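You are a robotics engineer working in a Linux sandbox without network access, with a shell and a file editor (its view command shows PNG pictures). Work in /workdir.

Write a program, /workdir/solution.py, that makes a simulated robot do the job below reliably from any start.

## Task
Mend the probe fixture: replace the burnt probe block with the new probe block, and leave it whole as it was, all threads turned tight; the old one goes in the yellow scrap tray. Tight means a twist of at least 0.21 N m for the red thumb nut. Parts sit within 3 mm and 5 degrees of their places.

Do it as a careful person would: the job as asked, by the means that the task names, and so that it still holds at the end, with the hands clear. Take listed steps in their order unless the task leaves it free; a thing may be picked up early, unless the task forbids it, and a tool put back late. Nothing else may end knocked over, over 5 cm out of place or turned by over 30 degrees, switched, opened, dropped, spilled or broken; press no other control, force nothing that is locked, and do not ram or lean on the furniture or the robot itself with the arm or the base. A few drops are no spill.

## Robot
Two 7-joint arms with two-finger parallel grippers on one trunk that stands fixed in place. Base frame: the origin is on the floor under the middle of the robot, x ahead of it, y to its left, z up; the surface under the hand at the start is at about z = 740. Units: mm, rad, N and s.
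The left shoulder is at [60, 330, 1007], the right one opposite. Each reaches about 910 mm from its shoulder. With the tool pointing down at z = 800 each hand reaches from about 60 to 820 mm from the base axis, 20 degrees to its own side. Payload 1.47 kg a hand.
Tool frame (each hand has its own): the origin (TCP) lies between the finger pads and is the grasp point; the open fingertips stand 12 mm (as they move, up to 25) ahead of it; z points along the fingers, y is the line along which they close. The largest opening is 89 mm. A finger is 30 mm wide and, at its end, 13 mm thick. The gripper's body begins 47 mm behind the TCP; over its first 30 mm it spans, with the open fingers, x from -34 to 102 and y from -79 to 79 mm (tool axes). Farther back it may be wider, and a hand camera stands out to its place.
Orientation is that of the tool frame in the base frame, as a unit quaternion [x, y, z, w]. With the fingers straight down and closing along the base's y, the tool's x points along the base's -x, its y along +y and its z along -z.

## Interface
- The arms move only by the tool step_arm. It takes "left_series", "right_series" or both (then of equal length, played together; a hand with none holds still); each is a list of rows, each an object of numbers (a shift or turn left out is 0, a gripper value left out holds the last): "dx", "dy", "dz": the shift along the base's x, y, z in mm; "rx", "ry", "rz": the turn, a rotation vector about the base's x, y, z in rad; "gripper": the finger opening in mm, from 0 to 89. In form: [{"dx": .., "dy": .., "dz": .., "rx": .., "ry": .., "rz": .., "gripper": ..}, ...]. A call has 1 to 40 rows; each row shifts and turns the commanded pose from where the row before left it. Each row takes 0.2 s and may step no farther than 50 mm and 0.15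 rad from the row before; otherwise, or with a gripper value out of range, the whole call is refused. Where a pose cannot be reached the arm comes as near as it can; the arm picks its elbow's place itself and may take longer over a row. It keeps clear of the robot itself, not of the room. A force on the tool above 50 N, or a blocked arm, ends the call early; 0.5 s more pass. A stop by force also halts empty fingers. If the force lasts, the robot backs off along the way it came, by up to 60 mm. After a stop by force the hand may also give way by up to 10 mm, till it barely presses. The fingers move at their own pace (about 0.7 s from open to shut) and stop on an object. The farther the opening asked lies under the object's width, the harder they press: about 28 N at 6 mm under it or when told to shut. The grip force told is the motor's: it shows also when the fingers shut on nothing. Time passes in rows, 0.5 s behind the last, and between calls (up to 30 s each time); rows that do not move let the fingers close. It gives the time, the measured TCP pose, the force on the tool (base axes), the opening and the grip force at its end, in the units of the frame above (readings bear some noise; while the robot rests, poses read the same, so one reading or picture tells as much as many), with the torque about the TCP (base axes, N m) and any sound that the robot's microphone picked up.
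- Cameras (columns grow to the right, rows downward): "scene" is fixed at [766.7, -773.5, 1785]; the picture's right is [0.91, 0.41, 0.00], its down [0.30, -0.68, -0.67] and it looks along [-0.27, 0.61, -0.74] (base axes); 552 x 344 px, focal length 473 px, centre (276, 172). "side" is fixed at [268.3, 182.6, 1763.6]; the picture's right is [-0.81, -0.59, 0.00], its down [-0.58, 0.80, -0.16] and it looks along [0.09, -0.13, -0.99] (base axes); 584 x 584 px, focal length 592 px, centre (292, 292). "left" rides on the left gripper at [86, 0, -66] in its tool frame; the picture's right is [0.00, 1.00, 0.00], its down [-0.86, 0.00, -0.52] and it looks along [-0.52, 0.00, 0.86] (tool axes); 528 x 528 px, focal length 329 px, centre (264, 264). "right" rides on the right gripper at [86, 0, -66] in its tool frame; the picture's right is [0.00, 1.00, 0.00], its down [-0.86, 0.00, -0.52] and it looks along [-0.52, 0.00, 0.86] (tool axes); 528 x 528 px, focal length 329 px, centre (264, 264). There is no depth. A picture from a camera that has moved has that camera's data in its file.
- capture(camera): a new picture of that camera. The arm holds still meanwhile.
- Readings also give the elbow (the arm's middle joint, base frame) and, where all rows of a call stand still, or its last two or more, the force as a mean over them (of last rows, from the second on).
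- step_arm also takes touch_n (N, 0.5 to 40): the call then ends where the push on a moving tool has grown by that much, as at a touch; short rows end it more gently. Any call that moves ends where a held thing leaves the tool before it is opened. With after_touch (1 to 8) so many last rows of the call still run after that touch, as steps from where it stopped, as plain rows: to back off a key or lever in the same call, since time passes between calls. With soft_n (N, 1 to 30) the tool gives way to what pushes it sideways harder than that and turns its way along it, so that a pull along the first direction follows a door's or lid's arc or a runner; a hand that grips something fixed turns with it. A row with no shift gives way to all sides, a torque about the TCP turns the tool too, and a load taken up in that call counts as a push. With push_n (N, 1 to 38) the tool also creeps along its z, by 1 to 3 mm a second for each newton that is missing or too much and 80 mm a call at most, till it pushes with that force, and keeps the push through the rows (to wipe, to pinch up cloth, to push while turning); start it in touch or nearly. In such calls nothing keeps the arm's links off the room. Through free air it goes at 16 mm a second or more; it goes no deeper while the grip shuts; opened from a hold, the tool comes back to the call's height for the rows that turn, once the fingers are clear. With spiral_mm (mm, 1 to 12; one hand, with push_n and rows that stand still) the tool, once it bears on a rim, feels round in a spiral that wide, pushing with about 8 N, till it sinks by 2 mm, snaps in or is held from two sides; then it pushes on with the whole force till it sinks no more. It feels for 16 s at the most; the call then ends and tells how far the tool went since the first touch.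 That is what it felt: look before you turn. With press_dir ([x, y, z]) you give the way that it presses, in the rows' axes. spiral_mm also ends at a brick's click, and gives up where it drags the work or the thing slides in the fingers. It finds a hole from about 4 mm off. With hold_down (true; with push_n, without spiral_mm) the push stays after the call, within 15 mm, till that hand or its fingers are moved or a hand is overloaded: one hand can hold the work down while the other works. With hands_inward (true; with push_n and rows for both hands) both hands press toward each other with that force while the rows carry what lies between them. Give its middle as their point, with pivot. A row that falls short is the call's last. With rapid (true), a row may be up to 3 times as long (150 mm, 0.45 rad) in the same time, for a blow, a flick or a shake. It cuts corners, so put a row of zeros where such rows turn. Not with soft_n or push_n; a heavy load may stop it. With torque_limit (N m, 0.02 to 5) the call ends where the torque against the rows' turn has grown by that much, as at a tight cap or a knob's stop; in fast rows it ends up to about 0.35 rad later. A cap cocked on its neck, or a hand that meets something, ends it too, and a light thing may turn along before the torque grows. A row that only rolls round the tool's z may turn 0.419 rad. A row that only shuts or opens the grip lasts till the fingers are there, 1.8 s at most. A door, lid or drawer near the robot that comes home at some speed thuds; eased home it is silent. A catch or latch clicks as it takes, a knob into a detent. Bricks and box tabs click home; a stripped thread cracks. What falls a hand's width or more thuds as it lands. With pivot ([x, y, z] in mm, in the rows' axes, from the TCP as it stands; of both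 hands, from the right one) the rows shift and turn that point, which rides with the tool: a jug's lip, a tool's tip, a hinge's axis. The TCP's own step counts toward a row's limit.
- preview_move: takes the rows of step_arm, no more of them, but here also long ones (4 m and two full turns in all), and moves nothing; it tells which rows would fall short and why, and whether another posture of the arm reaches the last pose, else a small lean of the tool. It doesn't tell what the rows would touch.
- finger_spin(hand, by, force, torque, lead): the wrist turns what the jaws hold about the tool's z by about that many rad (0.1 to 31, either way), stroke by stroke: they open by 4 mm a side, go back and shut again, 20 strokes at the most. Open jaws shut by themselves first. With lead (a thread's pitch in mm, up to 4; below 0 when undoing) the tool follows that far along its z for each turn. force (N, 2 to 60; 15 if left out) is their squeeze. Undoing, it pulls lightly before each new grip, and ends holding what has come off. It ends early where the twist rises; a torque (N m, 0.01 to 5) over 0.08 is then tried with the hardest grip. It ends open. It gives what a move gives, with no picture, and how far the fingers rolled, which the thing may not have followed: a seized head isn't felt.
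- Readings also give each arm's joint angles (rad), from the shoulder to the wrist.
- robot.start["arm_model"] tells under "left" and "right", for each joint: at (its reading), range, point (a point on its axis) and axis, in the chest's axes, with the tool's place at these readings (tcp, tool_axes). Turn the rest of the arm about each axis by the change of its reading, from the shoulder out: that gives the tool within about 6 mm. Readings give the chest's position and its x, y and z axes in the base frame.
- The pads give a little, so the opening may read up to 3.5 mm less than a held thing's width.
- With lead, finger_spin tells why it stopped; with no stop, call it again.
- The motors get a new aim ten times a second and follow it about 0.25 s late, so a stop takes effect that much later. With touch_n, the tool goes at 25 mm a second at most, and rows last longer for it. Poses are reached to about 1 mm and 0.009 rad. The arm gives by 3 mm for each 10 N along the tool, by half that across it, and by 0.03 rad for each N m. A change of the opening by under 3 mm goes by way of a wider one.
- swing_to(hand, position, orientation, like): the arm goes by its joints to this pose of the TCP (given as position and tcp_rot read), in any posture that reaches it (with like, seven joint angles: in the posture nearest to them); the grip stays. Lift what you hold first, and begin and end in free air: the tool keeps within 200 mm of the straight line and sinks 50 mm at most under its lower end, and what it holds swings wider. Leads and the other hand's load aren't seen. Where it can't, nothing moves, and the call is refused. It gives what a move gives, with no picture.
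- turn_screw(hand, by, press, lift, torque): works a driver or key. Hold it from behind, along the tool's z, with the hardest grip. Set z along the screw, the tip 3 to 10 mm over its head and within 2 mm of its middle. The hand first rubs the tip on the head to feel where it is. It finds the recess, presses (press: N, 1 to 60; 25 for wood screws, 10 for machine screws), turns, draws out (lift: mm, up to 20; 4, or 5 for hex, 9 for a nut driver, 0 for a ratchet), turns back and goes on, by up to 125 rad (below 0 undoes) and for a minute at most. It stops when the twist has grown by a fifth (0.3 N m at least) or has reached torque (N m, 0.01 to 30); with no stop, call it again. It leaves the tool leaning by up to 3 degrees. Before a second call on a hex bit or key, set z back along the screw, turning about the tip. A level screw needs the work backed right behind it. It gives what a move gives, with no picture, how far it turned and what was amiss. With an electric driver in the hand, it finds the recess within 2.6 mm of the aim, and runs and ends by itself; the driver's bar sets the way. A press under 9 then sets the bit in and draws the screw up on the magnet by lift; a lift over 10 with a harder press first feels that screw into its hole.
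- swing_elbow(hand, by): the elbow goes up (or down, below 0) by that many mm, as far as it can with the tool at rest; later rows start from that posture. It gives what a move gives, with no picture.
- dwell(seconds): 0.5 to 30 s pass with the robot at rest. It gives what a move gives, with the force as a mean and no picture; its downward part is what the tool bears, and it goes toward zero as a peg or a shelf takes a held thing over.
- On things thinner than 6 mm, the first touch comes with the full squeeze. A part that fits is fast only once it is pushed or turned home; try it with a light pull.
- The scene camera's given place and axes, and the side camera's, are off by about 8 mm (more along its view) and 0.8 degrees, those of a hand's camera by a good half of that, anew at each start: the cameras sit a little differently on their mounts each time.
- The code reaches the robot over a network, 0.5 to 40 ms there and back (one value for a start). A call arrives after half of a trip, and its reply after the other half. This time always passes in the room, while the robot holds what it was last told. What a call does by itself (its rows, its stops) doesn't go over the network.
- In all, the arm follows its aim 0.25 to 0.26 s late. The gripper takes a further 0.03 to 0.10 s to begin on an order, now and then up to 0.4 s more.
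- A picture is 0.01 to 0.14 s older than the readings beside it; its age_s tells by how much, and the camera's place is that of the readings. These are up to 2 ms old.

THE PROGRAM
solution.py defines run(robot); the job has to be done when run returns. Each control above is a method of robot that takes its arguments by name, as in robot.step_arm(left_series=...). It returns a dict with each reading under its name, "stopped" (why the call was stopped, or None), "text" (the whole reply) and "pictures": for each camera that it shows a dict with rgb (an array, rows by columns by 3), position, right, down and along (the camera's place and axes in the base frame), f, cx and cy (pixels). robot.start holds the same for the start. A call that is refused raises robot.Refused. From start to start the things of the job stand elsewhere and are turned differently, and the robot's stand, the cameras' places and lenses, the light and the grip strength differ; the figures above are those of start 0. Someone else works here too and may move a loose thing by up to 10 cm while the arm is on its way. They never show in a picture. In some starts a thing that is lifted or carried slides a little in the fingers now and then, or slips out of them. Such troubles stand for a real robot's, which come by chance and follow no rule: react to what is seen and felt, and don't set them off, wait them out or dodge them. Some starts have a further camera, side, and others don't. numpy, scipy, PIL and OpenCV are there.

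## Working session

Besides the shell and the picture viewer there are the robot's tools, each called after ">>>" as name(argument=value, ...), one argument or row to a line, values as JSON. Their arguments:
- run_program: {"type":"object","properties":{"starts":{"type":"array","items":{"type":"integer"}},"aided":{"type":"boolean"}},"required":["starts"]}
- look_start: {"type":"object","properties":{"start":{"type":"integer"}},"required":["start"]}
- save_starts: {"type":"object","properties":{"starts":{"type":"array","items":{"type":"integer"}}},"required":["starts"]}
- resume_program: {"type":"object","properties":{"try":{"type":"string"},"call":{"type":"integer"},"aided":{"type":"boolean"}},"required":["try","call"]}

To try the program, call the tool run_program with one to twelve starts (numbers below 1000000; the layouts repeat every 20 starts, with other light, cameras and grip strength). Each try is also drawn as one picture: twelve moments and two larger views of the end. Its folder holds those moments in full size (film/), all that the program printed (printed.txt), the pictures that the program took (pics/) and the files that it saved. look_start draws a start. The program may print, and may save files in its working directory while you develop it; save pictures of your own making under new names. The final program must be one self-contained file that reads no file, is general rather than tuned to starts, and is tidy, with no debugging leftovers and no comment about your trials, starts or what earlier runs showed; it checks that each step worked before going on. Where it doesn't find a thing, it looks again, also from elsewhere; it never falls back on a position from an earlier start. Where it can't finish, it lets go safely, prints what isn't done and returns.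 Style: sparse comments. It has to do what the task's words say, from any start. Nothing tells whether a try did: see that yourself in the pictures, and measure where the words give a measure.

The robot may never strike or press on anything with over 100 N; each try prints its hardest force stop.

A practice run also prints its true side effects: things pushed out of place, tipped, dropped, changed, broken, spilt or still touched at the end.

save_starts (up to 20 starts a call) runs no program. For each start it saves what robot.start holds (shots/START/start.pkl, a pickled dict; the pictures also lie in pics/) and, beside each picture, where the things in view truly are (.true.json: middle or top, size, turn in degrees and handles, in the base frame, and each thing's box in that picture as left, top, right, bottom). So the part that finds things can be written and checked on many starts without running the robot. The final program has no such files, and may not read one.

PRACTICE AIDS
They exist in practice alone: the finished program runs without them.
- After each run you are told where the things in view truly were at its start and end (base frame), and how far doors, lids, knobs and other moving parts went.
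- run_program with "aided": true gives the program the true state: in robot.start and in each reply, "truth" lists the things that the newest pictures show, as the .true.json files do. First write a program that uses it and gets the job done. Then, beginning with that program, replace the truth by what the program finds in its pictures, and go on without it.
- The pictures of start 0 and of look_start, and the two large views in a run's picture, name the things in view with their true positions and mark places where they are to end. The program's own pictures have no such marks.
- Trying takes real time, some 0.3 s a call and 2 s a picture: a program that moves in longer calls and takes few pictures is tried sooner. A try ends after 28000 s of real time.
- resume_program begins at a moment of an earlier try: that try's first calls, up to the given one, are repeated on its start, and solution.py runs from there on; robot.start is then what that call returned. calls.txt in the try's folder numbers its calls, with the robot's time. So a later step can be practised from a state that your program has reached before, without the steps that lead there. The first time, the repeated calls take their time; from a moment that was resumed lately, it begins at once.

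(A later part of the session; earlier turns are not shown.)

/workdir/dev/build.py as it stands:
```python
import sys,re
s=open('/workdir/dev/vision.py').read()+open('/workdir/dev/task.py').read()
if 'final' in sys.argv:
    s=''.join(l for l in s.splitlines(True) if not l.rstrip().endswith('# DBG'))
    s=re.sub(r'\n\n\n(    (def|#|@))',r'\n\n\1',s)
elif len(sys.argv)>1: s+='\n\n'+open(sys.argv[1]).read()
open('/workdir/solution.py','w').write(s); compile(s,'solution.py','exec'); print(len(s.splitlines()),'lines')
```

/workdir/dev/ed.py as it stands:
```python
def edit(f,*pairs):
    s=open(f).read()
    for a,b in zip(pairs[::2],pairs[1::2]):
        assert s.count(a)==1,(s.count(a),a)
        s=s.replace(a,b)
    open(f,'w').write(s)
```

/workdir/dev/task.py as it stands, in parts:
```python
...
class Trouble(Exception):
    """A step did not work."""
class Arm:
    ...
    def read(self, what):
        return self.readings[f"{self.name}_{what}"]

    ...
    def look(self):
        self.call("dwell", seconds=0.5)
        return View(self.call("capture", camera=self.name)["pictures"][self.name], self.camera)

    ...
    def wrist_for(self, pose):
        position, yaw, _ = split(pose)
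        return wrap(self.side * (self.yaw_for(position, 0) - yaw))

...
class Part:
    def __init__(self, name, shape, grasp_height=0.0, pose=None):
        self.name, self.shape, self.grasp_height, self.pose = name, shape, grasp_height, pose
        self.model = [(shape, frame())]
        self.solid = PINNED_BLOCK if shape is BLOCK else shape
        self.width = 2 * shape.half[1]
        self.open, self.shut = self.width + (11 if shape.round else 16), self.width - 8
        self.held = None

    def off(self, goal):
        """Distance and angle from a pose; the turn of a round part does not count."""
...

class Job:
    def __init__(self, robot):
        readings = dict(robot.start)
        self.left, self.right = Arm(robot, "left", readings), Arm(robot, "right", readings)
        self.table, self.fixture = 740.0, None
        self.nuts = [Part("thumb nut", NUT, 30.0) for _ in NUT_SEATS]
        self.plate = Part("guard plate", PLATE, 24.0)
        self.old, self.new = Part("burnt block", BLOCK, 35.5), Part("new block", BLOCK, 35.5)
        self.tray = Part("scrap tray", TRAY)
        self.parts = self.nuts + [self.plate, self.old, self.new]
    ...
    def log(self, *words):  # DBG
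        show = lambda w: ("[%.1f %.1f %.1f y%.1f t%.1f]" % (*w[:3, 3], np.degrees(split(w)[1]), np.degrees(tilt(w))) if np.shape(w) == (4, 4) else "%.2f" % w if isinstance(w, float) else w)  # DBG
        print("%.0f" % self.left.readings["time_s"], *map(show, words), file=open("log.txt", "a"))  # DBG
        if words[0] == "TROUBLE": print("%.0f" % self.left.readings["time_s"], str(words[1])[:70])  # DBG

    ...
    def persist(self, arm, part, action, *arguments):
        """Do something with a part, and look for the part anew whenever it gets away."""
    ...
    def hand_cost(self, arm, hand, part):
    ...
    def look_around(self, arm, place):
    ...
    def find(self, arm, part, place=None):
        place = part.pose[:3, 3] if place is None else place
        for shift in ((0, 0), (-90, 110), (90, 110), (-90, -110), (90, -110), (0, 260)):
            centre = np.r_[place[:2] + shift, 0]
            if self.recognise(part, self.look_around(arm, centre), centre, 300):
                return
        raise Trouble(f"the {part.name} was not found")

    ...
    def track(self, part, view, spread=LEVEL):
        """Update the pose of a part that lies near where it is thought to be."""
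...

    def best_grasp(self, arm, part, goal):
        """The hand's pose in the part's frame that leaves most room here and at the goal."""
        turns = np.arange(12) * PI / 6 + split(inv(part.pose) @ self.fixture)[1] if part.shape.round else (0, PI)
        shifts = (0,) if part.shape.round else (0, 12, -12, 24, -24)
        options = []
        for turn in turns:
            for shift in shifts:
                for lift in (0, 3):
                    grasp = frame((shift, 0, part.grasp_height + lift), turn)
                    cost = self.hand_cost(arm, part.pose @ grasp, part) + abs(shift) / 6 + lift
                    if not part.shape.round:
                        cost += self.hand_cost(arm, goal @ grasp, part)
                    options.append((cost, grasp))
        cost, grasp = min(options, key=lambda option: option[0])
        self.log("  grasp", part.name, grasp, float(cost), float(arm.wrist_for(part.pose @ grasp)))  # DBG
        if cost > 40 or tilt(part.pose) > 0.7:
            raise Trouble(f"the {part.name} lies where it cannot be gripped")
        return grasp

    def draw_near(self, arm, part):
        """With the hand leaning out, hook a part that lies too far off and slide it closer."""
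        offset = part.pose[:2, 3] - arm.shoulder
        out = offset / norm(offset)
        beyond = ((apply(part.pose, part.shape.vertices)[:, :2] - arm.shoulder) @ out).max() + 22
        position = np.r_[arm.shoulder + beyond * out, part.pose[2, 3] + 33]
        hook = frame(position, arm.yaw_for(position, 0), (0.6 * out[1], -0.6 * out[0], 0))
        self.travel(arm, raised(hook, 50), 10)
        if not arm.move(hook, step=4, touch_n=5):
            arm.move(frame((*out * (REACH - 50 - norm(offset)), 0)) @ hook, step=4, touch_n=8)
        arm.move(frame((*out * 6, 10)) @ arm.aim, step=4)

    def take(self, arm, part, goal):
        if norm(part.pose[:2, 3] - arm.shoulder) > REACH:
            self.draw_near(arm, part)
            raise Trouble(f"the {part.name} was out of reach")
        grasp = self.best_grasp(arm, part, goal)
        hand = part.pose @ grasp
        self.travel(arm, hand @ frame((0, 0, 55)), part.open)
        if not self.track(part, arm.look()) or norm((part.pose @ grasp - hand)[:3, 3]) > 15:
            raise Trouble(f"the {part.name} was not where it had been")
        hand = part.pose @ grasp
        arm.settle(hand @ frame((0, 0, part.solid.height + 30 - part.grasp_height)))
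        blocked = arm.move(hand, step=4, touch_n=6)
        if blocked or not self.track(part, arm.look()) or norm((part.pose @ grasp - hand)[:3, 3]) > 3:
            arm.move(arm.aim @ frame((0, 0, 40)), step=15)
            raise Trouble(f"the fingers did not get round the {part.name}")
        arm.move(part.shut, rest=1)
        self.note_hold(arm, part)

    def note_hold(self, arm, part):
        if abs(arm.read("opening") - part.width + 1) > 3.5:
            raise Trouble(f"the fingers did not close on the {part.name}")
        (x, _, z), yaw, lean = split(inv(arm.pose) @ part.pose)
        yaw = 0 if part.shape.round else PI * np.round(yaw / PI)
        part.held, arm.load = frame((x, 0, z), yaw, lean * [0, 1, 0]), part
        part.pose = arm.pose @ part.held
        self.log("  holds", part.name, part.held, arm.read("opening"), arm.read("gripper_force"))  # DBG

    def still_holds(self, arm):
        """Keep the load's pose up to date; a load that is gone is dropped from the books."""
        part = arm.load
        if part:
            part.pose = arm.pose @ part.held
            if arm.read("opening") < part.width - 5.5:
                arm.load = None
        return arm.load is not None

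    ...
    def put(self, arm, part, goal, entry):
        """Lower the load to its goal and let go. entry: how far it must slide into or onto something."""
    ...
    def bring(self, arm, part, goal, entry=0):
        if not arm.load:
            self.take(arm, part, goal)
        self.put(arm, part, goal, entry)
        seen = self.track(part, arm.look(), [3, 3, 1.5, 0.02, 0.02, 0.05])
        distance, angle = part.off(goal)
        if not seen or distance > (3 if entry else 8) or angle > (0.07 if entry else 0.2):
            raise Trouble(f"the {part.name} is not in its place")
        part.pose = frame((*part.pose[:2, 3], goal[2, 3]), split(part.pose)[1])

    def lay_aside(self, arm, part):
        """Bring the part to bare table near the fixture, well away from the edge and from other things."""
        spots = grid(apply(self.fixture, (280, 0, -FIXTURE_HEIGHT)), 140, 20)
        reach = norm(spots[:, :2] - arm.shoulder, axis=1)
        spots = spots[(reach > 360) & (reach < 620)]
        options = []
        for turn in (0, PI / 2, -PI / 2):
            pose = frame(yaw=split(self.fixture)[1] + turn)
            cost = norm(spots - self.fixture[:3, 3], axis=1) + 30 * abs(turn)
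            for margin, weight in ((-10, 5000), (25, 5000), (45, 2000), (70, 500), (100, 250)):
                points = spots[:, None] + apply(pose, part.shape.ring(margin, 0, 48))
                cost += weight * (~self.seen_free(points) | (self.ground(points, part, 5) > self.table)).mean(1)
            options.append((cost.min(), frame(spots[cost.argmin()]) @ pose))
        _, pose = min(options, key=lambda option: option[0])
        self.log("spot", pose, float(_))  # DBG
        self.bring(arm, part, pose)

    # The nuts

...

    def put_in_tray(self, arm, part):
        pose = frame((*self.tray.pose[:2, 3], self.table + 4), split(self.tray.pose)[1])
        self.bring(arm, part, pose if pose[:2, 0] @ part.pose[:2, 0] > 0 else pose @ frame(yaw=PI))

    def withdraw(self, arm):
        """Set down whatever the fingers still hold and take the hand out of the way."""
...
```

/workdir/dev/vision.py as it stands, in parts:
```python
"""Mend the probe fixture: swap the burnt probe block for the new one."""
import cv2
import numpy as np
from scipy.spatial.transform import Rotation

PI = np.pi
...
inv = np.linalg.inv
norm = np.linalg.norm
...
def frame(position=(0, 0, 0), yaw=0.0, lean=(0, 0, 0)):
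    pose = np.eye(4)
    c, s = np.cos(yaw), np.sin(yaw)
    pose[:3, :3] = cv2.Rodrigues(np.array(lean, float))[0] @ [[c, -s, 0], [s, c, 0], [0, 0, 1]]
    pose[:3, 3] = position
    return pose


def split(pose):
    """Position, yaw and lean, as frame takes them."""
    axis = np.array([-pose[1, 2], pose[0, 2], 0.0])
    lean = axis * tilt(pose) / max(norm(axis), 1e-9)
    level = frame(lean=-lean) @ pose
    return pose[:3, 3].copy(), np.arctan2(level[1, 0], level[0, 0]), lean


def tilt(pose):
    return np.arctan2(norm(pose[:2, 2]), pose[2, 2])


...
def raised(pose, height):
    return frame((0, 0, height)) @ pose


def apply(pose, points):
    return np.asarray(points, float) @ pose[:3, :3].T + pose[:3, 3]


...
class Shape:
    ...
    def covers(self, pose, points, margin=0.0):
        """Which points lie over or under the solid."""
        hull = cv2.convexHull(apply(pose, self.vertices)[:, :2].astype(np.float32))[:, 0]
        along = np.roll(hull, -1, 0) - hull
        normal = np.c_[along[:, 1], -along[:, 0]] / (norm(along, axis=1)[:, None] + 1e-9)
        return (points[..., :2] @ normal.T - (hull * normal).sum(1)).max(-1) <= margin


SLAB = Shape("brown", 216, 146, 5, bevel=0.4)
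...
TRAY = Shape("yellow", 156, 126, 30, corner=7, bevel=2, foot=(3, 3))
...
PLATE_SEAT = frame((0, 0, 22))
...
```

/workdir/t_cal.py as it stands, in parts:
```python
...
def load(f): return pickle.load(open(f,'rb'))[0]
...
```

View /workdir/my/lean109.png

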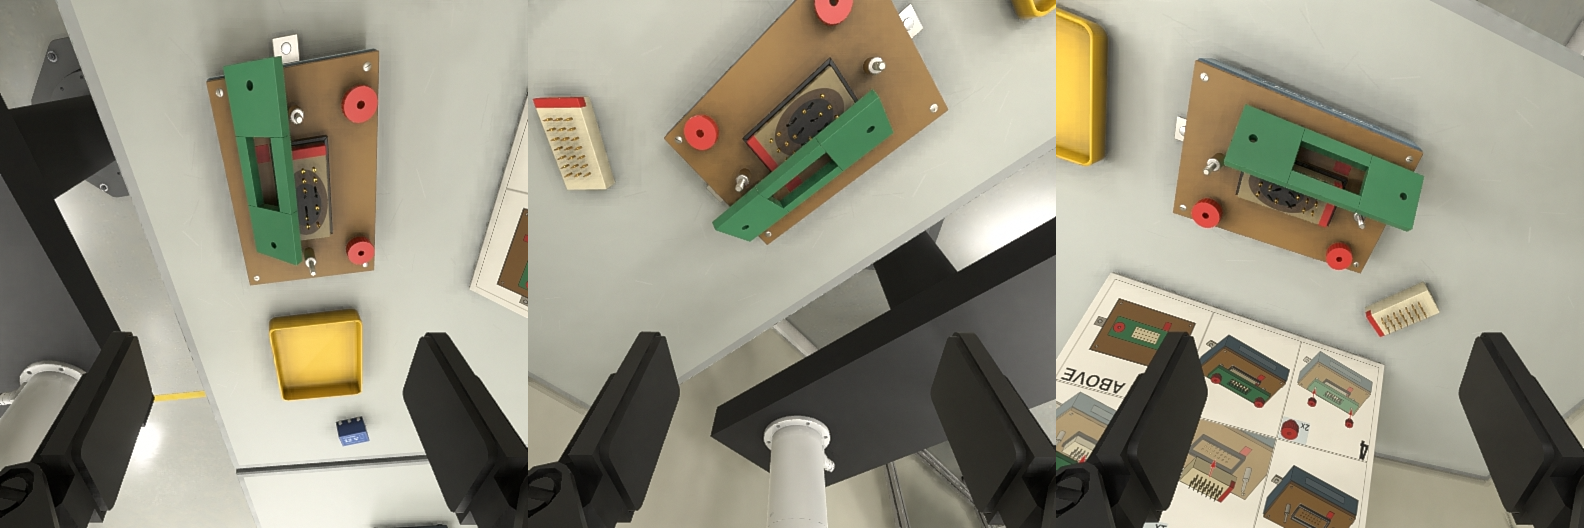

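```bash
cd /workdir && cp dev/task.py my/task_024.py && cp dev/vision.py my/vision_024.py && python3 - <<'E'
import sys; sys.path.insert(0,'dev')
from ed import edit
edit('dev/vision.py','''import cv2
import numpy as np
''','''from itertools import product

import cv2
import numpy as np
''')
s=open('dev/task.py').read()
a=s.index('    def best_grasp('); b=s.index('    def draw_near(')
s=s[:a]+'''    def grasps(self, part):
        """Hand poses in the part's frame: round it or along it, and leaning as it does or less."""
        (length, width), height = part.shape.half, part.shape.height
        _, yaw, lean = split(inv(part.pose) @ self.fixture)
        turns = yaw + np.arange(12) * PI / 6 if part.shape.round else (0, PI)
        shifts = (0,) if part.shape.round else 12 * np.arange(-((length - 12) // 12), length // 12 - 0.5)
        for turn, shift, share in product(turns, shifts, np.linspace(0, 1, 1 + int(norm(lean) / 0.18))):
            middle = frame((shift, 0, height / 2), turn, share * lean)
            edge = apply(inv(middle), [(shift, -width, height), (shift, width, height)])[:, 2].min()
            for lift in (0, 3, 4.5):
                yield middle @ frame((0, 0, edge + part.grasp_height - height + lift)), abs(shift) / 6 + lift

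    def best_grasp(self, arm, part, goal):
        """The grasp that leaves most room here and at the goal."""
        options = []
        for grasp, cost in self.grasps(part):
            hand = part.pose @ grasp
            cost += self.hand_cost(arm, hand, part) + 100 * max(0.0, tilt(hand) - 0.6) + 10 * tilt(grasp)
            if not part.shape.round:
                cost += self.hand_cost(arm, raised(goal @ grasp, 150 * awkward(inv(grasp))), part)
            options.append((cost + 8 * awkward(inv(grasp)), grasp))
        cost, grasp = min(options, key=lambda option: option[0])
        self.log("  grasp", part.name, grasp, float(cost), float(arm.wrist_for(part.pose @ grasp)))  # DBG
        if cost > 65:
            raise Trouble(f"the {part.name} lies where it cannot be gripped")
        return grasp

'''+s[b:]
open('dev/task.py','w').write(s)
edit('dev/task.py',
'''class Job:
''','''def awkward(held):
    """Whether a part is held too far from its middle or too crooked to be fitted."""
    return abs(inv(held)[0, 3]) > 30 or tilt(held) > 0.3 or abs(held[2, 1]) > 0.12


class Job:
''',
'''        blocked = arm.move(hand, step=4, touch_n=6)
        if blocked or not self.track(part, arm.look()) or norm((part.pose @ grasp - hand)[:3, 3]) > 3:
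''','''        if arm.move(hand, step=4, touch_n=6):
            arm.move(arm.aim @ frame((0, 0, 1.5)))
        if not self.track(part, arm.look()) or norm((part.pose @ grasp - arm.pose)[:3, 3]) > 3.5:
''',
'''        arm.move(part.shut, rest=1)
        self.note_hold(arm, part)
''','''        arm.move(part.shut - 12 * abs(grasp[2, 1]), rest=1)
        self.note_hold(arm, part)
''',
'''        if abs(arm.read("opening") - part.width + 1) > 3.5:
            raise Trouble(f"the fingers did not close on the {part.name}")
        (x, _, z), yaw, lean = split(inv(arm.pose) @ part.pose)
        yaw = 0 if part.shape.round else PI * np.round(yaw / PI)
        part.held, arm.load = frame((x, 0, z), yaw, lean * [0, 1, 0]), part
''','''        (x, y, z), yaw, lean = split(inv(arm.pose) @ part.pose)
        crooked = abs(lean[0]) > 0.12
        part.grip = arm.read("opening")
        if abs(part.grip - part.width + 1) > 3.5 + 9 * abs(lean[0]):
            raise Trouble(f"the fingers did not close on the {part.name}")
        yaw = 0 if part.shape.round else PI * np.round(yaw / PI)
        part.held, arm.load = frame((x, y * crooked, z), yaw, lean * [crooked, 1, 0]), part
''',
'''            if arm.read("opening") < part.width - 5.5:
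''','''            if arm.read("opening") < min(part.width - 5.5, part.grip - 3.5):
''',
'''        self.held = None

''','''        self.held = self.grip = None

''',
'''        self.put(arm, part, goal, entry)
        seen =''','''        if awkward(part.held):
            self.set_down(arm, part, self.free_spot(arm, part) if entry else goal)
            raise Trouble(f"the {part.name} was held awkwardly")
        self.put(arm, part, goal, entry)
        seen =''',
'''    def lay_aside(self, arm, part):
        """Bring the part to bare table near the fixture, well away from the edge and from other things."""
''','''    def set_down(self, arm, part, place):
        """With the hand upright, lower the load till it touches, and let it settle by itself."""
        pose = frame(*split(place @ inv(part.held))[:2]) @ part.held
        pose[:3, 3] = place[:3, 3]
        self.put(arm, part, raised(pose, place[2, 3] - apply(pose, part.shape.vertices)[:, 2].min()), 0)

    def lay_aside(self, arm, part):
        self.bring(arm, part, self.free_spot(arm, part))

    def free_spot(self, arm, part):
        """Bare table near the fixture, well away from the edge and from other things."""
''',
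'''            options.append((cost.min(), frame(spots[cost.argmin()]) @ pose))
''','''            pose = frame(spots[cost.argmin()]) @ pose
            strain = self.hand_cost(arm, raised(pose @ inv(part.held), 150), part) if arm.load else 0
            options.append((cost.min() + 50 * strain, pose))
''',
'''        self.bring(arm, part, pose)

    # The nuts''','''        return pose

    # The nuts''',
'''    def put_in_tray(self, arm, part):
''','''    def put_in_tray(self, arm, part):
        corners = apply(inv(self.tray.pose) @ part.pose, part.shape.vertices)
        if not arm.load and (np.abs(corners[:, :2]) < TRAY.half).all() and tilt(part.pose) < 0.15:
            return
''')
E
cat > dev/tail_drop.py <<'E'
import pickle as _pk, random as _rnd, os as _os, time as _time
_rng = _rnd.SystemRandom()
_done = set()
_carry = Job.carry
DROPS = eval(open('/workdir/dev/drops.txt').read()) if False else __DROPS__
def _drop_carry(self, arm, part, goal, height):
    key = (part.name, bool(SLAB.covers(self.fixture, goal[:3, 3])))
    if part.shape.round or key in _done or key not in DROPS:
        return _carry(self, arm, part, goal, height)
    _done.add(key)
    where = _rng.uniform(*DROPS[key])
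    move = arm.move
    def dropping(*targets, **options):
        if options.get("step") != 15.5:
            return move(*targets, **options)
        for i, target in enumerate(targets):
            d = norm((target @ part.held)[:2, 3] - self.fixture[:2, 3])
            if (d < where) if key[1] else (d > where):
                move(*targets[:i + 1], part.width + 5, *targets[i + 1:i + 2], **options)
                part.pose = target @ part.held
                arm.load = None
                self.log("DROP", key, inv(self.fixture) @ part.pose)
                raise Trouble("drop %s %.0f" % (part.name, d))
        return move(*targets, **options)
    arm.move = dropping
    try:
        return _carry(self, arm, part, goal, height)
    finally:
        del arm.move
Job.carry = _drop_carry
_steps = Job.steps
Job.steps = lambda self: _steps(self)[:8]
_recover = Job.recover
def _rec2(self, arm, part):
    _recover(self, arm, part)
    self.log("RECOVERED", part.name, inv(self.fixture) @ part.pose)
Job.recover = _rec2
E
cat > dev/build_drop.sh <<'E'
#!/bin/bash
cd /workdir
(cat dev/tail.py; sed "s/^DROPS = .*/DROPS = $1/" dev/tail_drop.py) > my/tail_tmp.py
python3 dev/build.py my/tail_tmp.py
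E
chmod +x dev/build_drop.sh
cat > dev/tail_109.py <<'E'
import pickle
def run(robot):
    st = dict(robot.start)
    st.update(robot.dwell(seconds=0.5))
    s0 = pickle.load(open("/workdir/shots/9/start.pkl", "rb"))
    st.setdefault("arm_model", s0["arm_model"])
    st["pictures"] = {c: robot.capture(camera=c)["pictures"][c] for c in ("left", "right")}
    class R:
        start, Refused = st, robot.Refused
        def __getattr__(self, n): return getattr(robot, n)
    job = Job(R())
    job.table = 740.4
    job.fixture = job.old.pose = frame((497.4, -30.7, 790.4), np.radians(90.0))
    job.left.camera.mount = pickle.load(open("/workdir/runs/024_start109/fits.pkl", "rb"))[-1]["mount"]
    job.nuts[0].pose, job.nuts[1].pose = frame((550, 42, 790.3)), frame((550, -101, 790.3))
    job.new.pose = frame((627, 170, 740), np.radians(141))
    job.plate.pose = job.fixture @ PLATE_SEAT
    job.look_around(job.left, (470, 160, 0))
    job.find(job.left, job.plate)
    try:
        job.persist(job.left, job.plate, job.lay_aside)
    finally:
        print("".join(l for l in open("log.txt") if "candidate" not in l)[-3000:])
E
python3 dev/build.py dev/tail_109.py; ls shots | head -30 | tr '\n' ' '
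```

```text
1085 lines
0 1 10 11 12 13 14 15 16 17 18 19 2 3 4 5 6 7 8 9 
```

>>> resume_program(
  try="024_start109",
  call=147,
)

```text
start 109: the program ran to its end; ended at 333 s after 47 calls; force stops 0; side effects: none; picture: runs/025_start109/film.png
truly, at the start (base frame, mm): new probe block middle [627.0, 170.0, 758.0], turned 141.0 degrees; guard plate middle [497.0, -30.0, 817.0], turned -90.0 degrees; red thumb nut middle [497.0, 42.0, 832.0], turned -90.0 degrees; red thumb nut middle [497.0, -102.0, 832.0], turned -90.0 degrees; burnt probe block middle [497.0, -30.0, 808.0], turned -90.0 degrees; scrap tray top [497.0, -310.0, 744.0], turned -90.0 degrees; yellow scrap tray middle [497.0, -310.0, 754.0], turned -90.0 degrees
truly, at the end (base frame, mm): new probe block middle [627.0, 170.0, 758.0], turned 141.0 degrees; guard plate middle [458.0, 329.0, 745.0], turned -90.0 degrees; red thumb nut middle [551.0, 42.0, 799.0], turned 178.0 degrees; red thumb nut middle [550.0, -101.0, 799.0], turned -72.0 degrees; burnt probe block middle [497.0, -30.0, 808.0], turned -90.0 degrees; scrap tray top [497.0, -310.0, 744.0], turned -90.0 degrees; blue power relay middle [547.0, -510.0, 755.0], turned -78.0 degrees; yellow scrap tray middle [497.0, -310.0, 754.0], turned -90.0 degrees
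297 found guard plate [497.1 64.2 795.2 y86.6 t24.1]
297 spot [457.4 329.3 740.4 y90.0 t0.0] 386.48
297   grasp guard plate [24.0 0.0 24.0 y0.0 t0.0] 4.55 -1.14
308   track guard plate [496.8 64.4 795.3 y86.6 t24.1] 1.00
313   track guard plate [496.8 65.0 795.2 y86.6 t24.1] 0.99
314   holds guard plate [-24.0 0.0 -23.5 y0.0 t0.1] 56.30 20.00
324   in hand [-23.9 -0.5 -23.3 y-0.2 t0.1] 1.00 56.30 19.60
328   gap -0.91 [ 1.5 -0. ] [-0.6, 0.6, 0.4]
333   track guard plate [458.4 328.6 740.1 y89.9 t0.5] 1.00
```

```bash
cd /workdir && dev/build_drop.sh '{("guard plate",False):(3,45),("guard plate",True):(8,110),("burnt block",False):(15,165),("new block",True):(15,165)}'
```

```text
1127 lines
```

>>> run_program(
  starts=[100,101,102,103,104,105,106,107,108,109,110,111],
  aided=true,
)

```text
start 100: the program ran to its end; ended at 499 s after 293 calls; force stops 0; side effects: none; picture: runs/026_start100/film.png
truly, at the start (base frame, mm): new probe block middle [496.0, 316.0, 758.0], turned 66.0 degrees; guard plate middle [447.0, 20.0, 817.0], turned -90.0 degrees; red thumb nut middle [447.0, 92.0, 832.0], turned -90.0 degrees; red thumb nut middle [447.0, -52.0, 832.0], turned -90.0 degrees; burnt probe block middle [447.0, 20.0, 808.0], turned -90.0 degrees; scrap tray top [447.0, -260.0, 744.0], turned -90.0 degrees; yellow scrap tray middle [447.0, -260.0, 754.0], turned -90.0 degrees; leaflet middle [733.0, 12.0, 873.0], turned -106.0 degrees
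truly, at the end (base frame, mm): new probe block middle [496.0, 316.0, 758.0], turned 66.0 degrees; guard plate middle [470.0, 44.0, 816.0], turned -86.0 degrees; red thumb nut middle [512.0, 90.0, 799.0], turned -66.0 degrees; red thumb nut middle [503.0, -56.0, 799.0], turned -80.0 degrees; burnt probe block middle [447.0, 20.0, 808.0], turned -90.0 degrees; scrap tray top [447.0, -260.0, 744.0], turned -90.0 degrees; leaflet middle [733.0, 12.0, 873.0], turned -106.0 degrees; blue power relay middle [497.0, -460.0, 755.0], turned -78.0 degrees; yellow scrap tray middle [447.0, -260.0, 754.0], turned -90.0 degrees
256 drop guard plate 34
296 the fingers did not get round the guard plate
333 the fingers did not close on the guard plate
373 the fingers did not close on the guard plate
413 stopped in row 2 (left hand): the held thing left the tool; the comman
454 the fingers did not close on the guard plate
495 the fingers did not close on the guard plate
497 the left hand fell short of its place
Could not take off the guard plate: the left hand fell short of its place.
Not done: take off the guard plate; put the burnt block in the scrap tray; fit the new block; refit the guard plate.
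The left hand could not withdraw: the left hand fell short of its place.

start 101: the program ran to its end; ended at 595 s after 383 calls; force stops 0; side effects: none; picture: runs/026_start101/film.png
truly, at the start (base frame, mm): new probe block middle [643.0, 246.0, 758.0], turned -133.0 degrees; guard plate middle [547.0, 20.0, 817.0], turned -90.0 degrees; red thumb nut middle [547.0, 92.0, 832.0], turned -90.0 degrees; red thumb nut middle [547.0, -52.0, 832.0], turned -90.0 degrees; burnt probe block middle [547.0, 20.0, 808.0], turned -90.0 degrees; scrap tray top [547.0, -260.0, 744.0], turned -90.0 degrees; yellow scrap tray middle [547.0, -260.0, 754.0], turned -90.0 degrees
truly, at the end (base frame, mm): new probe block middle [547.0, 20.0, 808.0], turned -90.0 degrees; guard plate middle [547.0, 20.0, 817.0], turned -90.0 degrees; red thumb nut middle [600.0, 93.0, 799.0], turned -81.0 degrees; red thumb nut middle [599.0, -51.0, 799.0], turned -179.0 degrees; burnt probe block middle [547.0, -262.0, 762.0], turned -89.0 degrees; scrap tray top [547.0, -260.0, 744.0], turned -90.0 degrees; blue power relay middle [597.0, -460.0, 755.0], turned -78.0 degrees; yellow scrap tray middle [547.0, -260.0, 754.0], turned -90.0 degrees
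272 drop guard plate 21
363 drop burnt block 131
406 something is in the way of the burnt block
418 the burnt block was held awkwardly
463 drop new block 141
538 drop guard plate 43
The new block is fitted, both nuts are tight and the burnt block is in the scrap tray.

start 102: the program ran to its end; ended at 305 s after 173 calls; force stops 0; side effects: none; picture: runs/026_start102/film.png
truly, at the start (base frame, mm): new probe block middle [475.0, 231.0, 758.0], turned 127.0 degrees; guard plate middle [547.0, 20.0, 817.0], turned -90.0 degrees; red thumb nut middle [547.0, 92.0, 832.0], turned -90.0 degrees; red thumb nut middle [547.0, -52.0, 832.0], turned -90.0 degrees; burnt probe block middle [547.0, 20.0, 808.0], turned -90.0 degrees; scrap tray top [547.0, -260.0, 744.0], turned -90.0 degrees; yellow scrap tray middle [547.0, -260.0, 754.0], turned -90.0 degrees
truly, at the end (base frame, mm): new probe block middle [475.0, 231.0, 758.0], turned 127.0 degrees; guard plate middle [578.0, 38.0, 813.0], turned -90.0 degrees; red thumb nut middle [615.0, 92.0, 799.0], turned -70.0 degrees; red thumb nut middle [659.0, -63.0, 749.0], turned -92.0 degrees; burnt probe block middle [547.0, 20.0, 808.0], turned -90.0 degrees; scrap tray top [547.0, -260.0, 744.0], turned -90.0 degrees; blue power relay middle [597.0, -460.0, 755.0], turned -78.0 degrees; yellow scrap tray middle [547.0, -260.0, 754.0], turned -90.0 degrees
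262 drop guard plate 22
swing refused
292 the left hand fell short of its place
294 the left hand fell short of its place
296 the left hand fell short of its place
297 the left hand fell short of its place
299 the left hand fell short of its place
300 the left hand fell short of its place
302 the left hand fell short of its place
Could not take off the guard plate: the left hand fell short of its place.
Not done: take off the guard plate; put the burnt block in the scrap tray; fit the new block; refit the guard plate.

start 103: the program ran to its end; ended at 566 s after 332 calls; force stops 0; side effects: none; picture: runs/026_start103/film.png
truly, at the start (base frame, mm): new probe block middle [517.0, 221.0, 758.0], turned 176.0 degrees; guard plate middle [397.0, 20.0, 817.0], turned -90.0 degrees; red thumb nut middle [397.0, 92.0, 832.0], turned -90.0 degrees; red thumb nut middle [397.0, -52.0, 832.0], turned -90.0 degrees; burnt probe block middle [397.0, 20.0, 808.0], turned -90.0 degrees; scrap tray top [397.0, -260.0, 744.0], turned -90.0 degrees; yellow scrap tray middle [397.0, -260.0, 754.0], turned -90.0 degrees
truly, at the end (base frame, mm): new probe block middle [517.0, 221.0, 758.0], turned 176.0 degrees; guard plate middle [421.0, 47.0, 816.0], turned -86.0 degrees; red thumb nut middle [507.0, 84.0, 749.0], turned -46.0 degrees; red thumb nut middle [447.0, -53.0, 799.0], turned -155.0 degrees; burnt probe block middle [397.0, 20.0, 808.0], turned -90.0 degrees; scrap tray top [397.0, -260.0, 744.0], turned -90.0 degrees; blue power relay middle [447.0, -460.0, 755.0], turned -78.0 degrees; yellow scrap tray middle [397.0, -260.0, 754.0], turned -90.0 degrees
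268 drop guard plate 32
309 the fingers did not close on the guard plate
349 the fingers did not close on the guard plate
387 the fingers did not close on the guard plate
429 the fingers did not close on the guard plate
472 the fingers did not close on the guard plate
525 the fingers did not get round the guard plate
563 the fingers did not get round the guard plate
Could not take off the guard plate: the fingers did not get round the guard plate.
Not done: take off the guard plate; put the burnt block in the scrap tray; fit the new block; refit the guard plate.

start 104: the program ran to its end; ended at 571 s after 366 calls; force stops 0; side effects: none; picture: runs/026_start104/film.png
truly, at the start (base frame, mm): new probe block middle [686.0, 257.0, 758.0], turned -89.0 degrees; guard plate middle [547.0, 20.0, 817.0], turned -90.0 degrees; red thumb nut middle [547.0, 92.0, 832.0], turned -90.0 degrees; red thumb nut middle [547.0, -52.0, 832.0], turned -90.0 degrees; burnt probe block middle [547.0, 20.0, 808.0], turned -90.0 degrees; scrap tray top [547.0, -260.0, 744.0], turned -90.0 degrees; yellow scrap tray middle [547.0, -260.0, 754.0], turned -90.0 degrees
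truly, at the end (base frame, mm): new probe block middle [547.0, 20.0, 808.0], turned -90.0 degrees; guard plate middle [546.0, 20.0, 817.0], turned -90.0 degrees; red thumb nut middle [599.0, 92.0, 799.0], turned -78.0 degrees; red thumb nut middle [599.0, -50.0, 799.0], turned -68.0 degrees; burnt probe block middle [545.0, -260.0, 762.0], turned -90.0 degrees; scrap tray top [547.0, -260.0, 744.0], turned -90.0 degrees; blue power relay middle [597.0, -460.0, 755.0], turned -78.0 degrees; yellow scrap tray middle [547.0, -260.0, 754.0], turned -90.0 degrees
270 drop guard plate 10
360 drop burnt block 112
436 drop new block 84
510 drop guard plate 97
The new block is fitted, both nuts are tight and the burnt block is in the scrap tray.

start 105: the program ran to its end; ended at 736 s after 499 calls; force stops 0; side effects: none; picture: runs/026_start105/film.png
truly, at the start (base frame, mm): new probe block middle [491.0, 237.0, 758.0], turned -159.0 degrees; guard plate middle [397.0, -80.0, 817.0], turned -90.0 degrees; red thumb nut middle [397.0, -8.0, 832.0], turned -90.0 degrees; red thumb nut middle [397.0, -152.0, 832.0], turned -90.0 degrees; burnt probe block middle [397.0, -80.0, 808.0], turned -90.0 degrees; scrap tray top [397.0, -360.0, 744.0], turned -90.0 degrees; yellow scrap tray middle [397.0, -360.0, 754.0], turned -90.0 degrees; leaflet middle [697.0, -20.0, 873.0], turned -99.0 degrees
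truly, at the end (base frame, mm): new probe block middle [397.0, -80.0, 808.0], turned -90.0 degrees; guard plate middle [397.0, -80.0, 817.0], turned -90.0 degrees; red thumb nut middle [491.0, 5.0, 754.0], turned -88.0 degrees; red thumb nut middle [452.0, -155.0, 799.0], turned -59.0 degrees; burnt probe block middle [397.0, -354.0, 762.0], turned -91.0 degrees; scrap tray top [397.0, -360.0, 744.0], turned -90.0 degrees; blue power relay middle [447.0, -560.0, 755.0], turned -78.0 degrees; yellow scrap tray middle [397.0, -360.0, 754.0], turned -90.0 degrees; leaflet middle [697.0, -20.0, 873.0], turned -99.0 degrees
257 drop guard plate 31
298 stopped in row 11 (left hand): the held thing left the tool; the comma
344 the guard plate was held awkwardly
430 drop burnt block 84
504 drop new block 111
562 the fingers did not get round the guard plate
601 drop guard plate 33
631 the fingers did not close on the guard plate
681 the guard plate was held awkwardly
The new block is fitted, both nuts are tight and the burnt block is in the scrap tray.

start 106: the program ran to its end; ended at 719 s after 488 calls; force stops 0; side effects: none; picture: runs/026_start106/film.png
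truly, at the start (base frame, mm): new probe block middle [596.0, -6.0, 758.0], turned 141.0 degrees; guard plate middle [447.0, 20.0, 817.0], turned -90.0 degrees; red thumb nut middle [447.0, 92.0, 832.0], turned -90.0 degrees; red thumb nut middle [447.0, -52.0, 832.0], turned -90.0 degrees; burnt probe block middle [447.0, 20.0, 808.0], turned -90.0 degrees; scrap tray top [447.0, -260.0, 744.0], turned -90.0 degrees; yellow scrap tray middle [447.0, -260.0, 754.0], turned -90.0 degrees; blue power relay middle [497.0, -460.0, 755.0], turned -78.0 degrees
truly, at the end (base frame, mm): new probe block middle [447.0, 20.0, 808.0], turned -90.0 degrees; guard plate middle [448.0, 20.0, 817.0], turned -90.0 degrees; red thumb nut middle [501.0, 93.0, 799.0], turned -72.0 degrees; red thumb nut middle [498.0, -51.0, 799.0], turned -63.0 degrees; burnt probe block middle [448.0, -259.0, 762.0], turned -90.0 degrees; scrap tray top [447.0, -260.0, 744.0], turned -90.0 degrees; blue power relay middle [497.0, -460.0, 755.0], turned -78.0 degrees; yellow scrap tray middle [447.0, -260.0, 754.0], turned -90.0 degrees
258 drop guard plate 11
348 drop burnt block 31
380 the fingers did not get round the burnt block
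413 the fingers did not get round the burnt block
446 the fingers did not get round the burnt block
480 the fingers did not get round the burnt block
514 the fingers did not get round the burnt block
595 drop new block 84
662 drop guard plate 87
The new block is fitted, both nuts are tight and the burnt block is in the scrap tray.

start 107: the program ran to its end; ended at 423 s after 226 calls; force stops 0; side effects: none; picture: runs/026_start107/film.png
truly, at the start (base frame, mm): new probe block middle [522.0, 127.0, 758.0], turned 121.0 degrees; guard plate middle [397.0, -80.0, 817.0], turned -90.0 degrees; red thumb nut middle [397.0, -8.0, 832.0], turned -90.0 degrees; red thumb nut middle [397.0, -152.0, 832.0], turned -90.0 degrees; burnt probe block middle [397.0, -80.0, 808.0], turned -90.0 degrees; scrap tray top [397.0, -360.0, 744.0], turned -90.0 degrees; yellow scrap tray middle [397.0, -360.0, 754.0], turned -90.0 degrees; blue power relay middle [447.0, -560.0, 755.0], turned -78.0 degrees; leaflet middle [727.0, -105.0, 873.0], turned -93.0 degrees
truly, at the end (base frame, mm): new probe block middle [522.0, 127.0, 758.0], turned 121.0 degrees; guard plate middle [422.0, -75.0, 818.0], turned -90.0 degrees; red thumb nut middle [464.0, -8.0, 799.0], turned -78.0 degrees; red thumb nut middle [464.0, -153.0, 799.0], turned -40.0 degrees; burnt probe block middle [397.0, -80.0, 808.0], turned -90.0 degrees; scrap tray top [397.0, -360.0, 744.0], turned -90.0 degrees; blue power relay middle [447.0, -560.0, 755.0], turned -78.0 degrees; yellow scrap tray middle [397.0, -360.0, 754.0], turned -90.0 degrees
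273 drop guard plate 10
318 the left hand fell short of its place
321 the left hand fell short of its place
362 the fingers did not close on the guard plate
364 the left hand fell short of its place
366 the left hand fell short of its place
380 the guard plate lies where it cannot be gripped
407 the guard plate lies where it cannot be gripped
Could not take off the guard plate: the guard plate lies where it cannot be gripped.
Not done: take off the guard plate; put the burnt block in the scrap tray; fit the new block; refit the guard plate.

start 108: the program ran to its end; ended at 651 s after 420 calls; force stops 0; side effects: none; picture: runs/026_start108/film.png
truly, at the start (base frame, mm): new probe block middle [390.0, 253.0, 758.0], turned 20.0 degrees; guard plate middle [447.0, 20.0, 817.0], turned -90.0 degrees; red thumb nut middle [447.0, 92.0, 832.0], turned -90.0 degrees; red thumb nut middle [447.0, -52.0, 832.0], turned -90.0 degrees; burnt probe block middle [447.0, 20.0, 808.0], turned -90.0 degrees; scrap tray top [447.0, -260.0, 744.0], turned -90.0 degrees; yellow scrap tray middle [447.0, -260.0, 754.0], turned -90.0 degrees; leaflet middle [736.0, -21.0, 873.0], turned -96.0 degrees; blue power relay middle [497.0, -460.0, 755.0], turned -78.0 degrees
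truly, at the end (base frame, mm): new probe block middle [447.0, 20.0, 808.0], turned -90.0 degrees; guard plate middle [447.0, 20.0, 817.0], turned -90.0 degrees; red thumb nut middle [633.0, 90.0, 749.0], turned -126.0 degrees; red thumb nut middle [621.0, -54.0, 752.0], turned -118.0 degrees; burnt probe block middle [448.0, -260.0, 762.0], turned -90.0 degrees; scrap tray top [447.0, -260.0, 744.0], turned -90.0 degrees; blue power relay middle [497.0, -460.0, 755.0], turned -78.0 degrees; yellow scrap tray middle [447.0, -260.0, 754.0], turned -90.0 degrees
262 drop guard plate 11
318 the guard plate was held awkwardly
404 drop burnt block 132
481 drop new block 102
554 drop guard plate 32
594 stopped in row 6 (left hand): the held thing left the tool; the comman
The new block is fitted, both nuts are tight and the burnt block is in the scrap tray.

start 109: the program ran to its end; ended at 560 s after 367 calls; force stops 0; side effects: none; picture: runs/026_start109/film.png
truly, at the start (base frame, mm): new probe block middle [627.0, 170.0, 758.0], turned 141.0 degrees; guard plate middle [497.0, -30.0, 817.0], turned -90.0 degrees; red thumb nut middle [497.0, 42.0, 832.0], turned -90.0 degrees; red thumb nut middle [497.0, -102.0, 832.0], turned -90.0 degrees; burnt probe block middle [497.0, -30.0, 808.0], turned -90.0 degrees; scrap tray top [497.0, -310.0, 744.0], turned -90.0 degrees; yellow scrap tray middle [497.0, -310.0, 754.0], turned -90.0 degrees
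truly, at the end (base frame, mm): new probe block middle [497.0, -30.0, 808.0], turned -90.0 degrees; guard plate middle [498.0, -31.0, 817.0], turned -90.0 degrees; red thumb nut middle [550.0, 43.0, 799.0], turned 172.0 degrees; red thumb nut middle [550.0, -100.0, 799.0], turned -64.0 degrees; burnt probe block middle [497.0, -307.0, 762.0], turned -90.0 degrees; scrap tray top [497.0, -310.0, 744.0], turned -90.0 degrees; blue power relay middle [547.0, -510.0, 755.0], turned -78.0 degrees; yellow scrap tray middle [497.0, -310.0, 754.0], turned -90.0 degrees
269 drop guard plate 11
356 drop burnt block 42
434 drop new block 75
502 drop guard plate 97
The new block is fitted, both nuts are tight and the burnt block is in the scrap tray.

start 110: the program ran to its end; ended at 656 s after 444 calls; force stops 0; side effects: none; picture: runs/026_start110/film.png
truly, at the start (base frame, mm): new probe block middle [421.0, 242.0, 758.0], turned -152.0 degrees; guard plate middle [397.0, 20.0, 817.0], turned -90.0 degrees; red thumb nut middle [397.0, 92.0, 832.0], turned -90.0 degrees; red thumb nut middle [397.0, -52.0, 832.0], turned -90.0 degrees; burnt probe block middle [397.0, 20.0, 808.0], turned -90.0 degrees; scrap tray top [397.0, -260.0, 744.0], turned -90.0 degrees; yellow scrap tray middle [397.0, -260.0, 754.0], turned -90.0 degrees; blue power relay middle [447.0, -460.0, 755.0], turned -78.0 degrees
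truly, at the end (base frame, mm): new probe block middle [397.0, 20.0, 808.0], turned -90.0 degrees; guard plate middle [396.0, 20.0, 817.0], turned -90.0 degrees; red thumb nut middle [463.0, 87.0, 799.0], turned -51.0 degrees; red thumb nut middle [449.0, -52.0, 799.0], turned -68.0 degrees; burnt probe block middle [398.0, -255.0, 762.0], turned -90.0 degrees; scrap tray top [397.0, -260.0, 744.0], turned -90.0 degrees; blue power relay middle [447.0, -460.0, 755.0], turned -78.0 degrees; yellow scrap tray middle [397.0, -260.0, 754.0], turned -90.0 degrees; leaflet middle [755.0, 151.0, 873.0], turned -82.0 degrees
260 drop guard plate 22
350 drop burnt block 52
413 the new block was not where it had been
459 drop new block 21
502 the new block is not in its place
568 drop guard plate 99
601 stopped in row 8 (left hand): the held thing left the tool; the comman
The new block is fitted, both nuts are tight and the burnt block is in the scrap tray.

start 111: the program ran to its end; ended at 676 s after 434 calls; force stops 0; side effects: none; picture: runs/026_start111/film.png
truly, at the start (base frame, mm): new probe block middle [717.0, 349.0, 758.0], turned 124.0 degrees; guard plate middle [497.0, 70.0, 817.0], turned -90.0 degrees; red thumb nut middle [497.0, 142.0, 832.0], turned -90.0 degrees; red thumb nut middle [497.0, -2.0, 832.0], turned -90.0 degrees; burnt probe block middle [497.0, 70.0, 808.0], turned -90.0 degrees; scrap tray top [497.0, -210.0, 744.0], turned -90.0 degrees; yellow scrap tray middle [497.0, -210.0, 754.0], turned -90.0 degrees
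truly, at the end (base frame, mm): new probe block middle [497.0, 70.0, 808.0], turned -90.0 degrees; guard plate middle [498.0, 70.0, 817.0], turned -90.0 degrees; red thumb nut middle [611.0, 149.0, 752.0], turned -28.0 degrees; red thumb nut middle [550.0, -3.0, 799.0], turned -66.0 degrees; burnt probe block middle [497.0, -207.0, 762.0], turned -90.0 degrees; scrap tray top [497.0, -210.0, 744.0], turned -90.0 degrees; blue power relay middle [547.0, -410.0, 755.0], turned -78.0 degrees; yellow scrap tray middle [497.0, -210.0, 754.0], turned -90.0 degrees
265 drop guard plate 32
304 the fingers did not close on the guard plate
340 the fingers did not close on the guard plate
436 drop burnt block 93
503 the fingers did not get round the new block
547 drop new block 131
620 drop guard plate 43
The new block is fitted, both nuts are tight and the burnt block is in the scrap tray.
```

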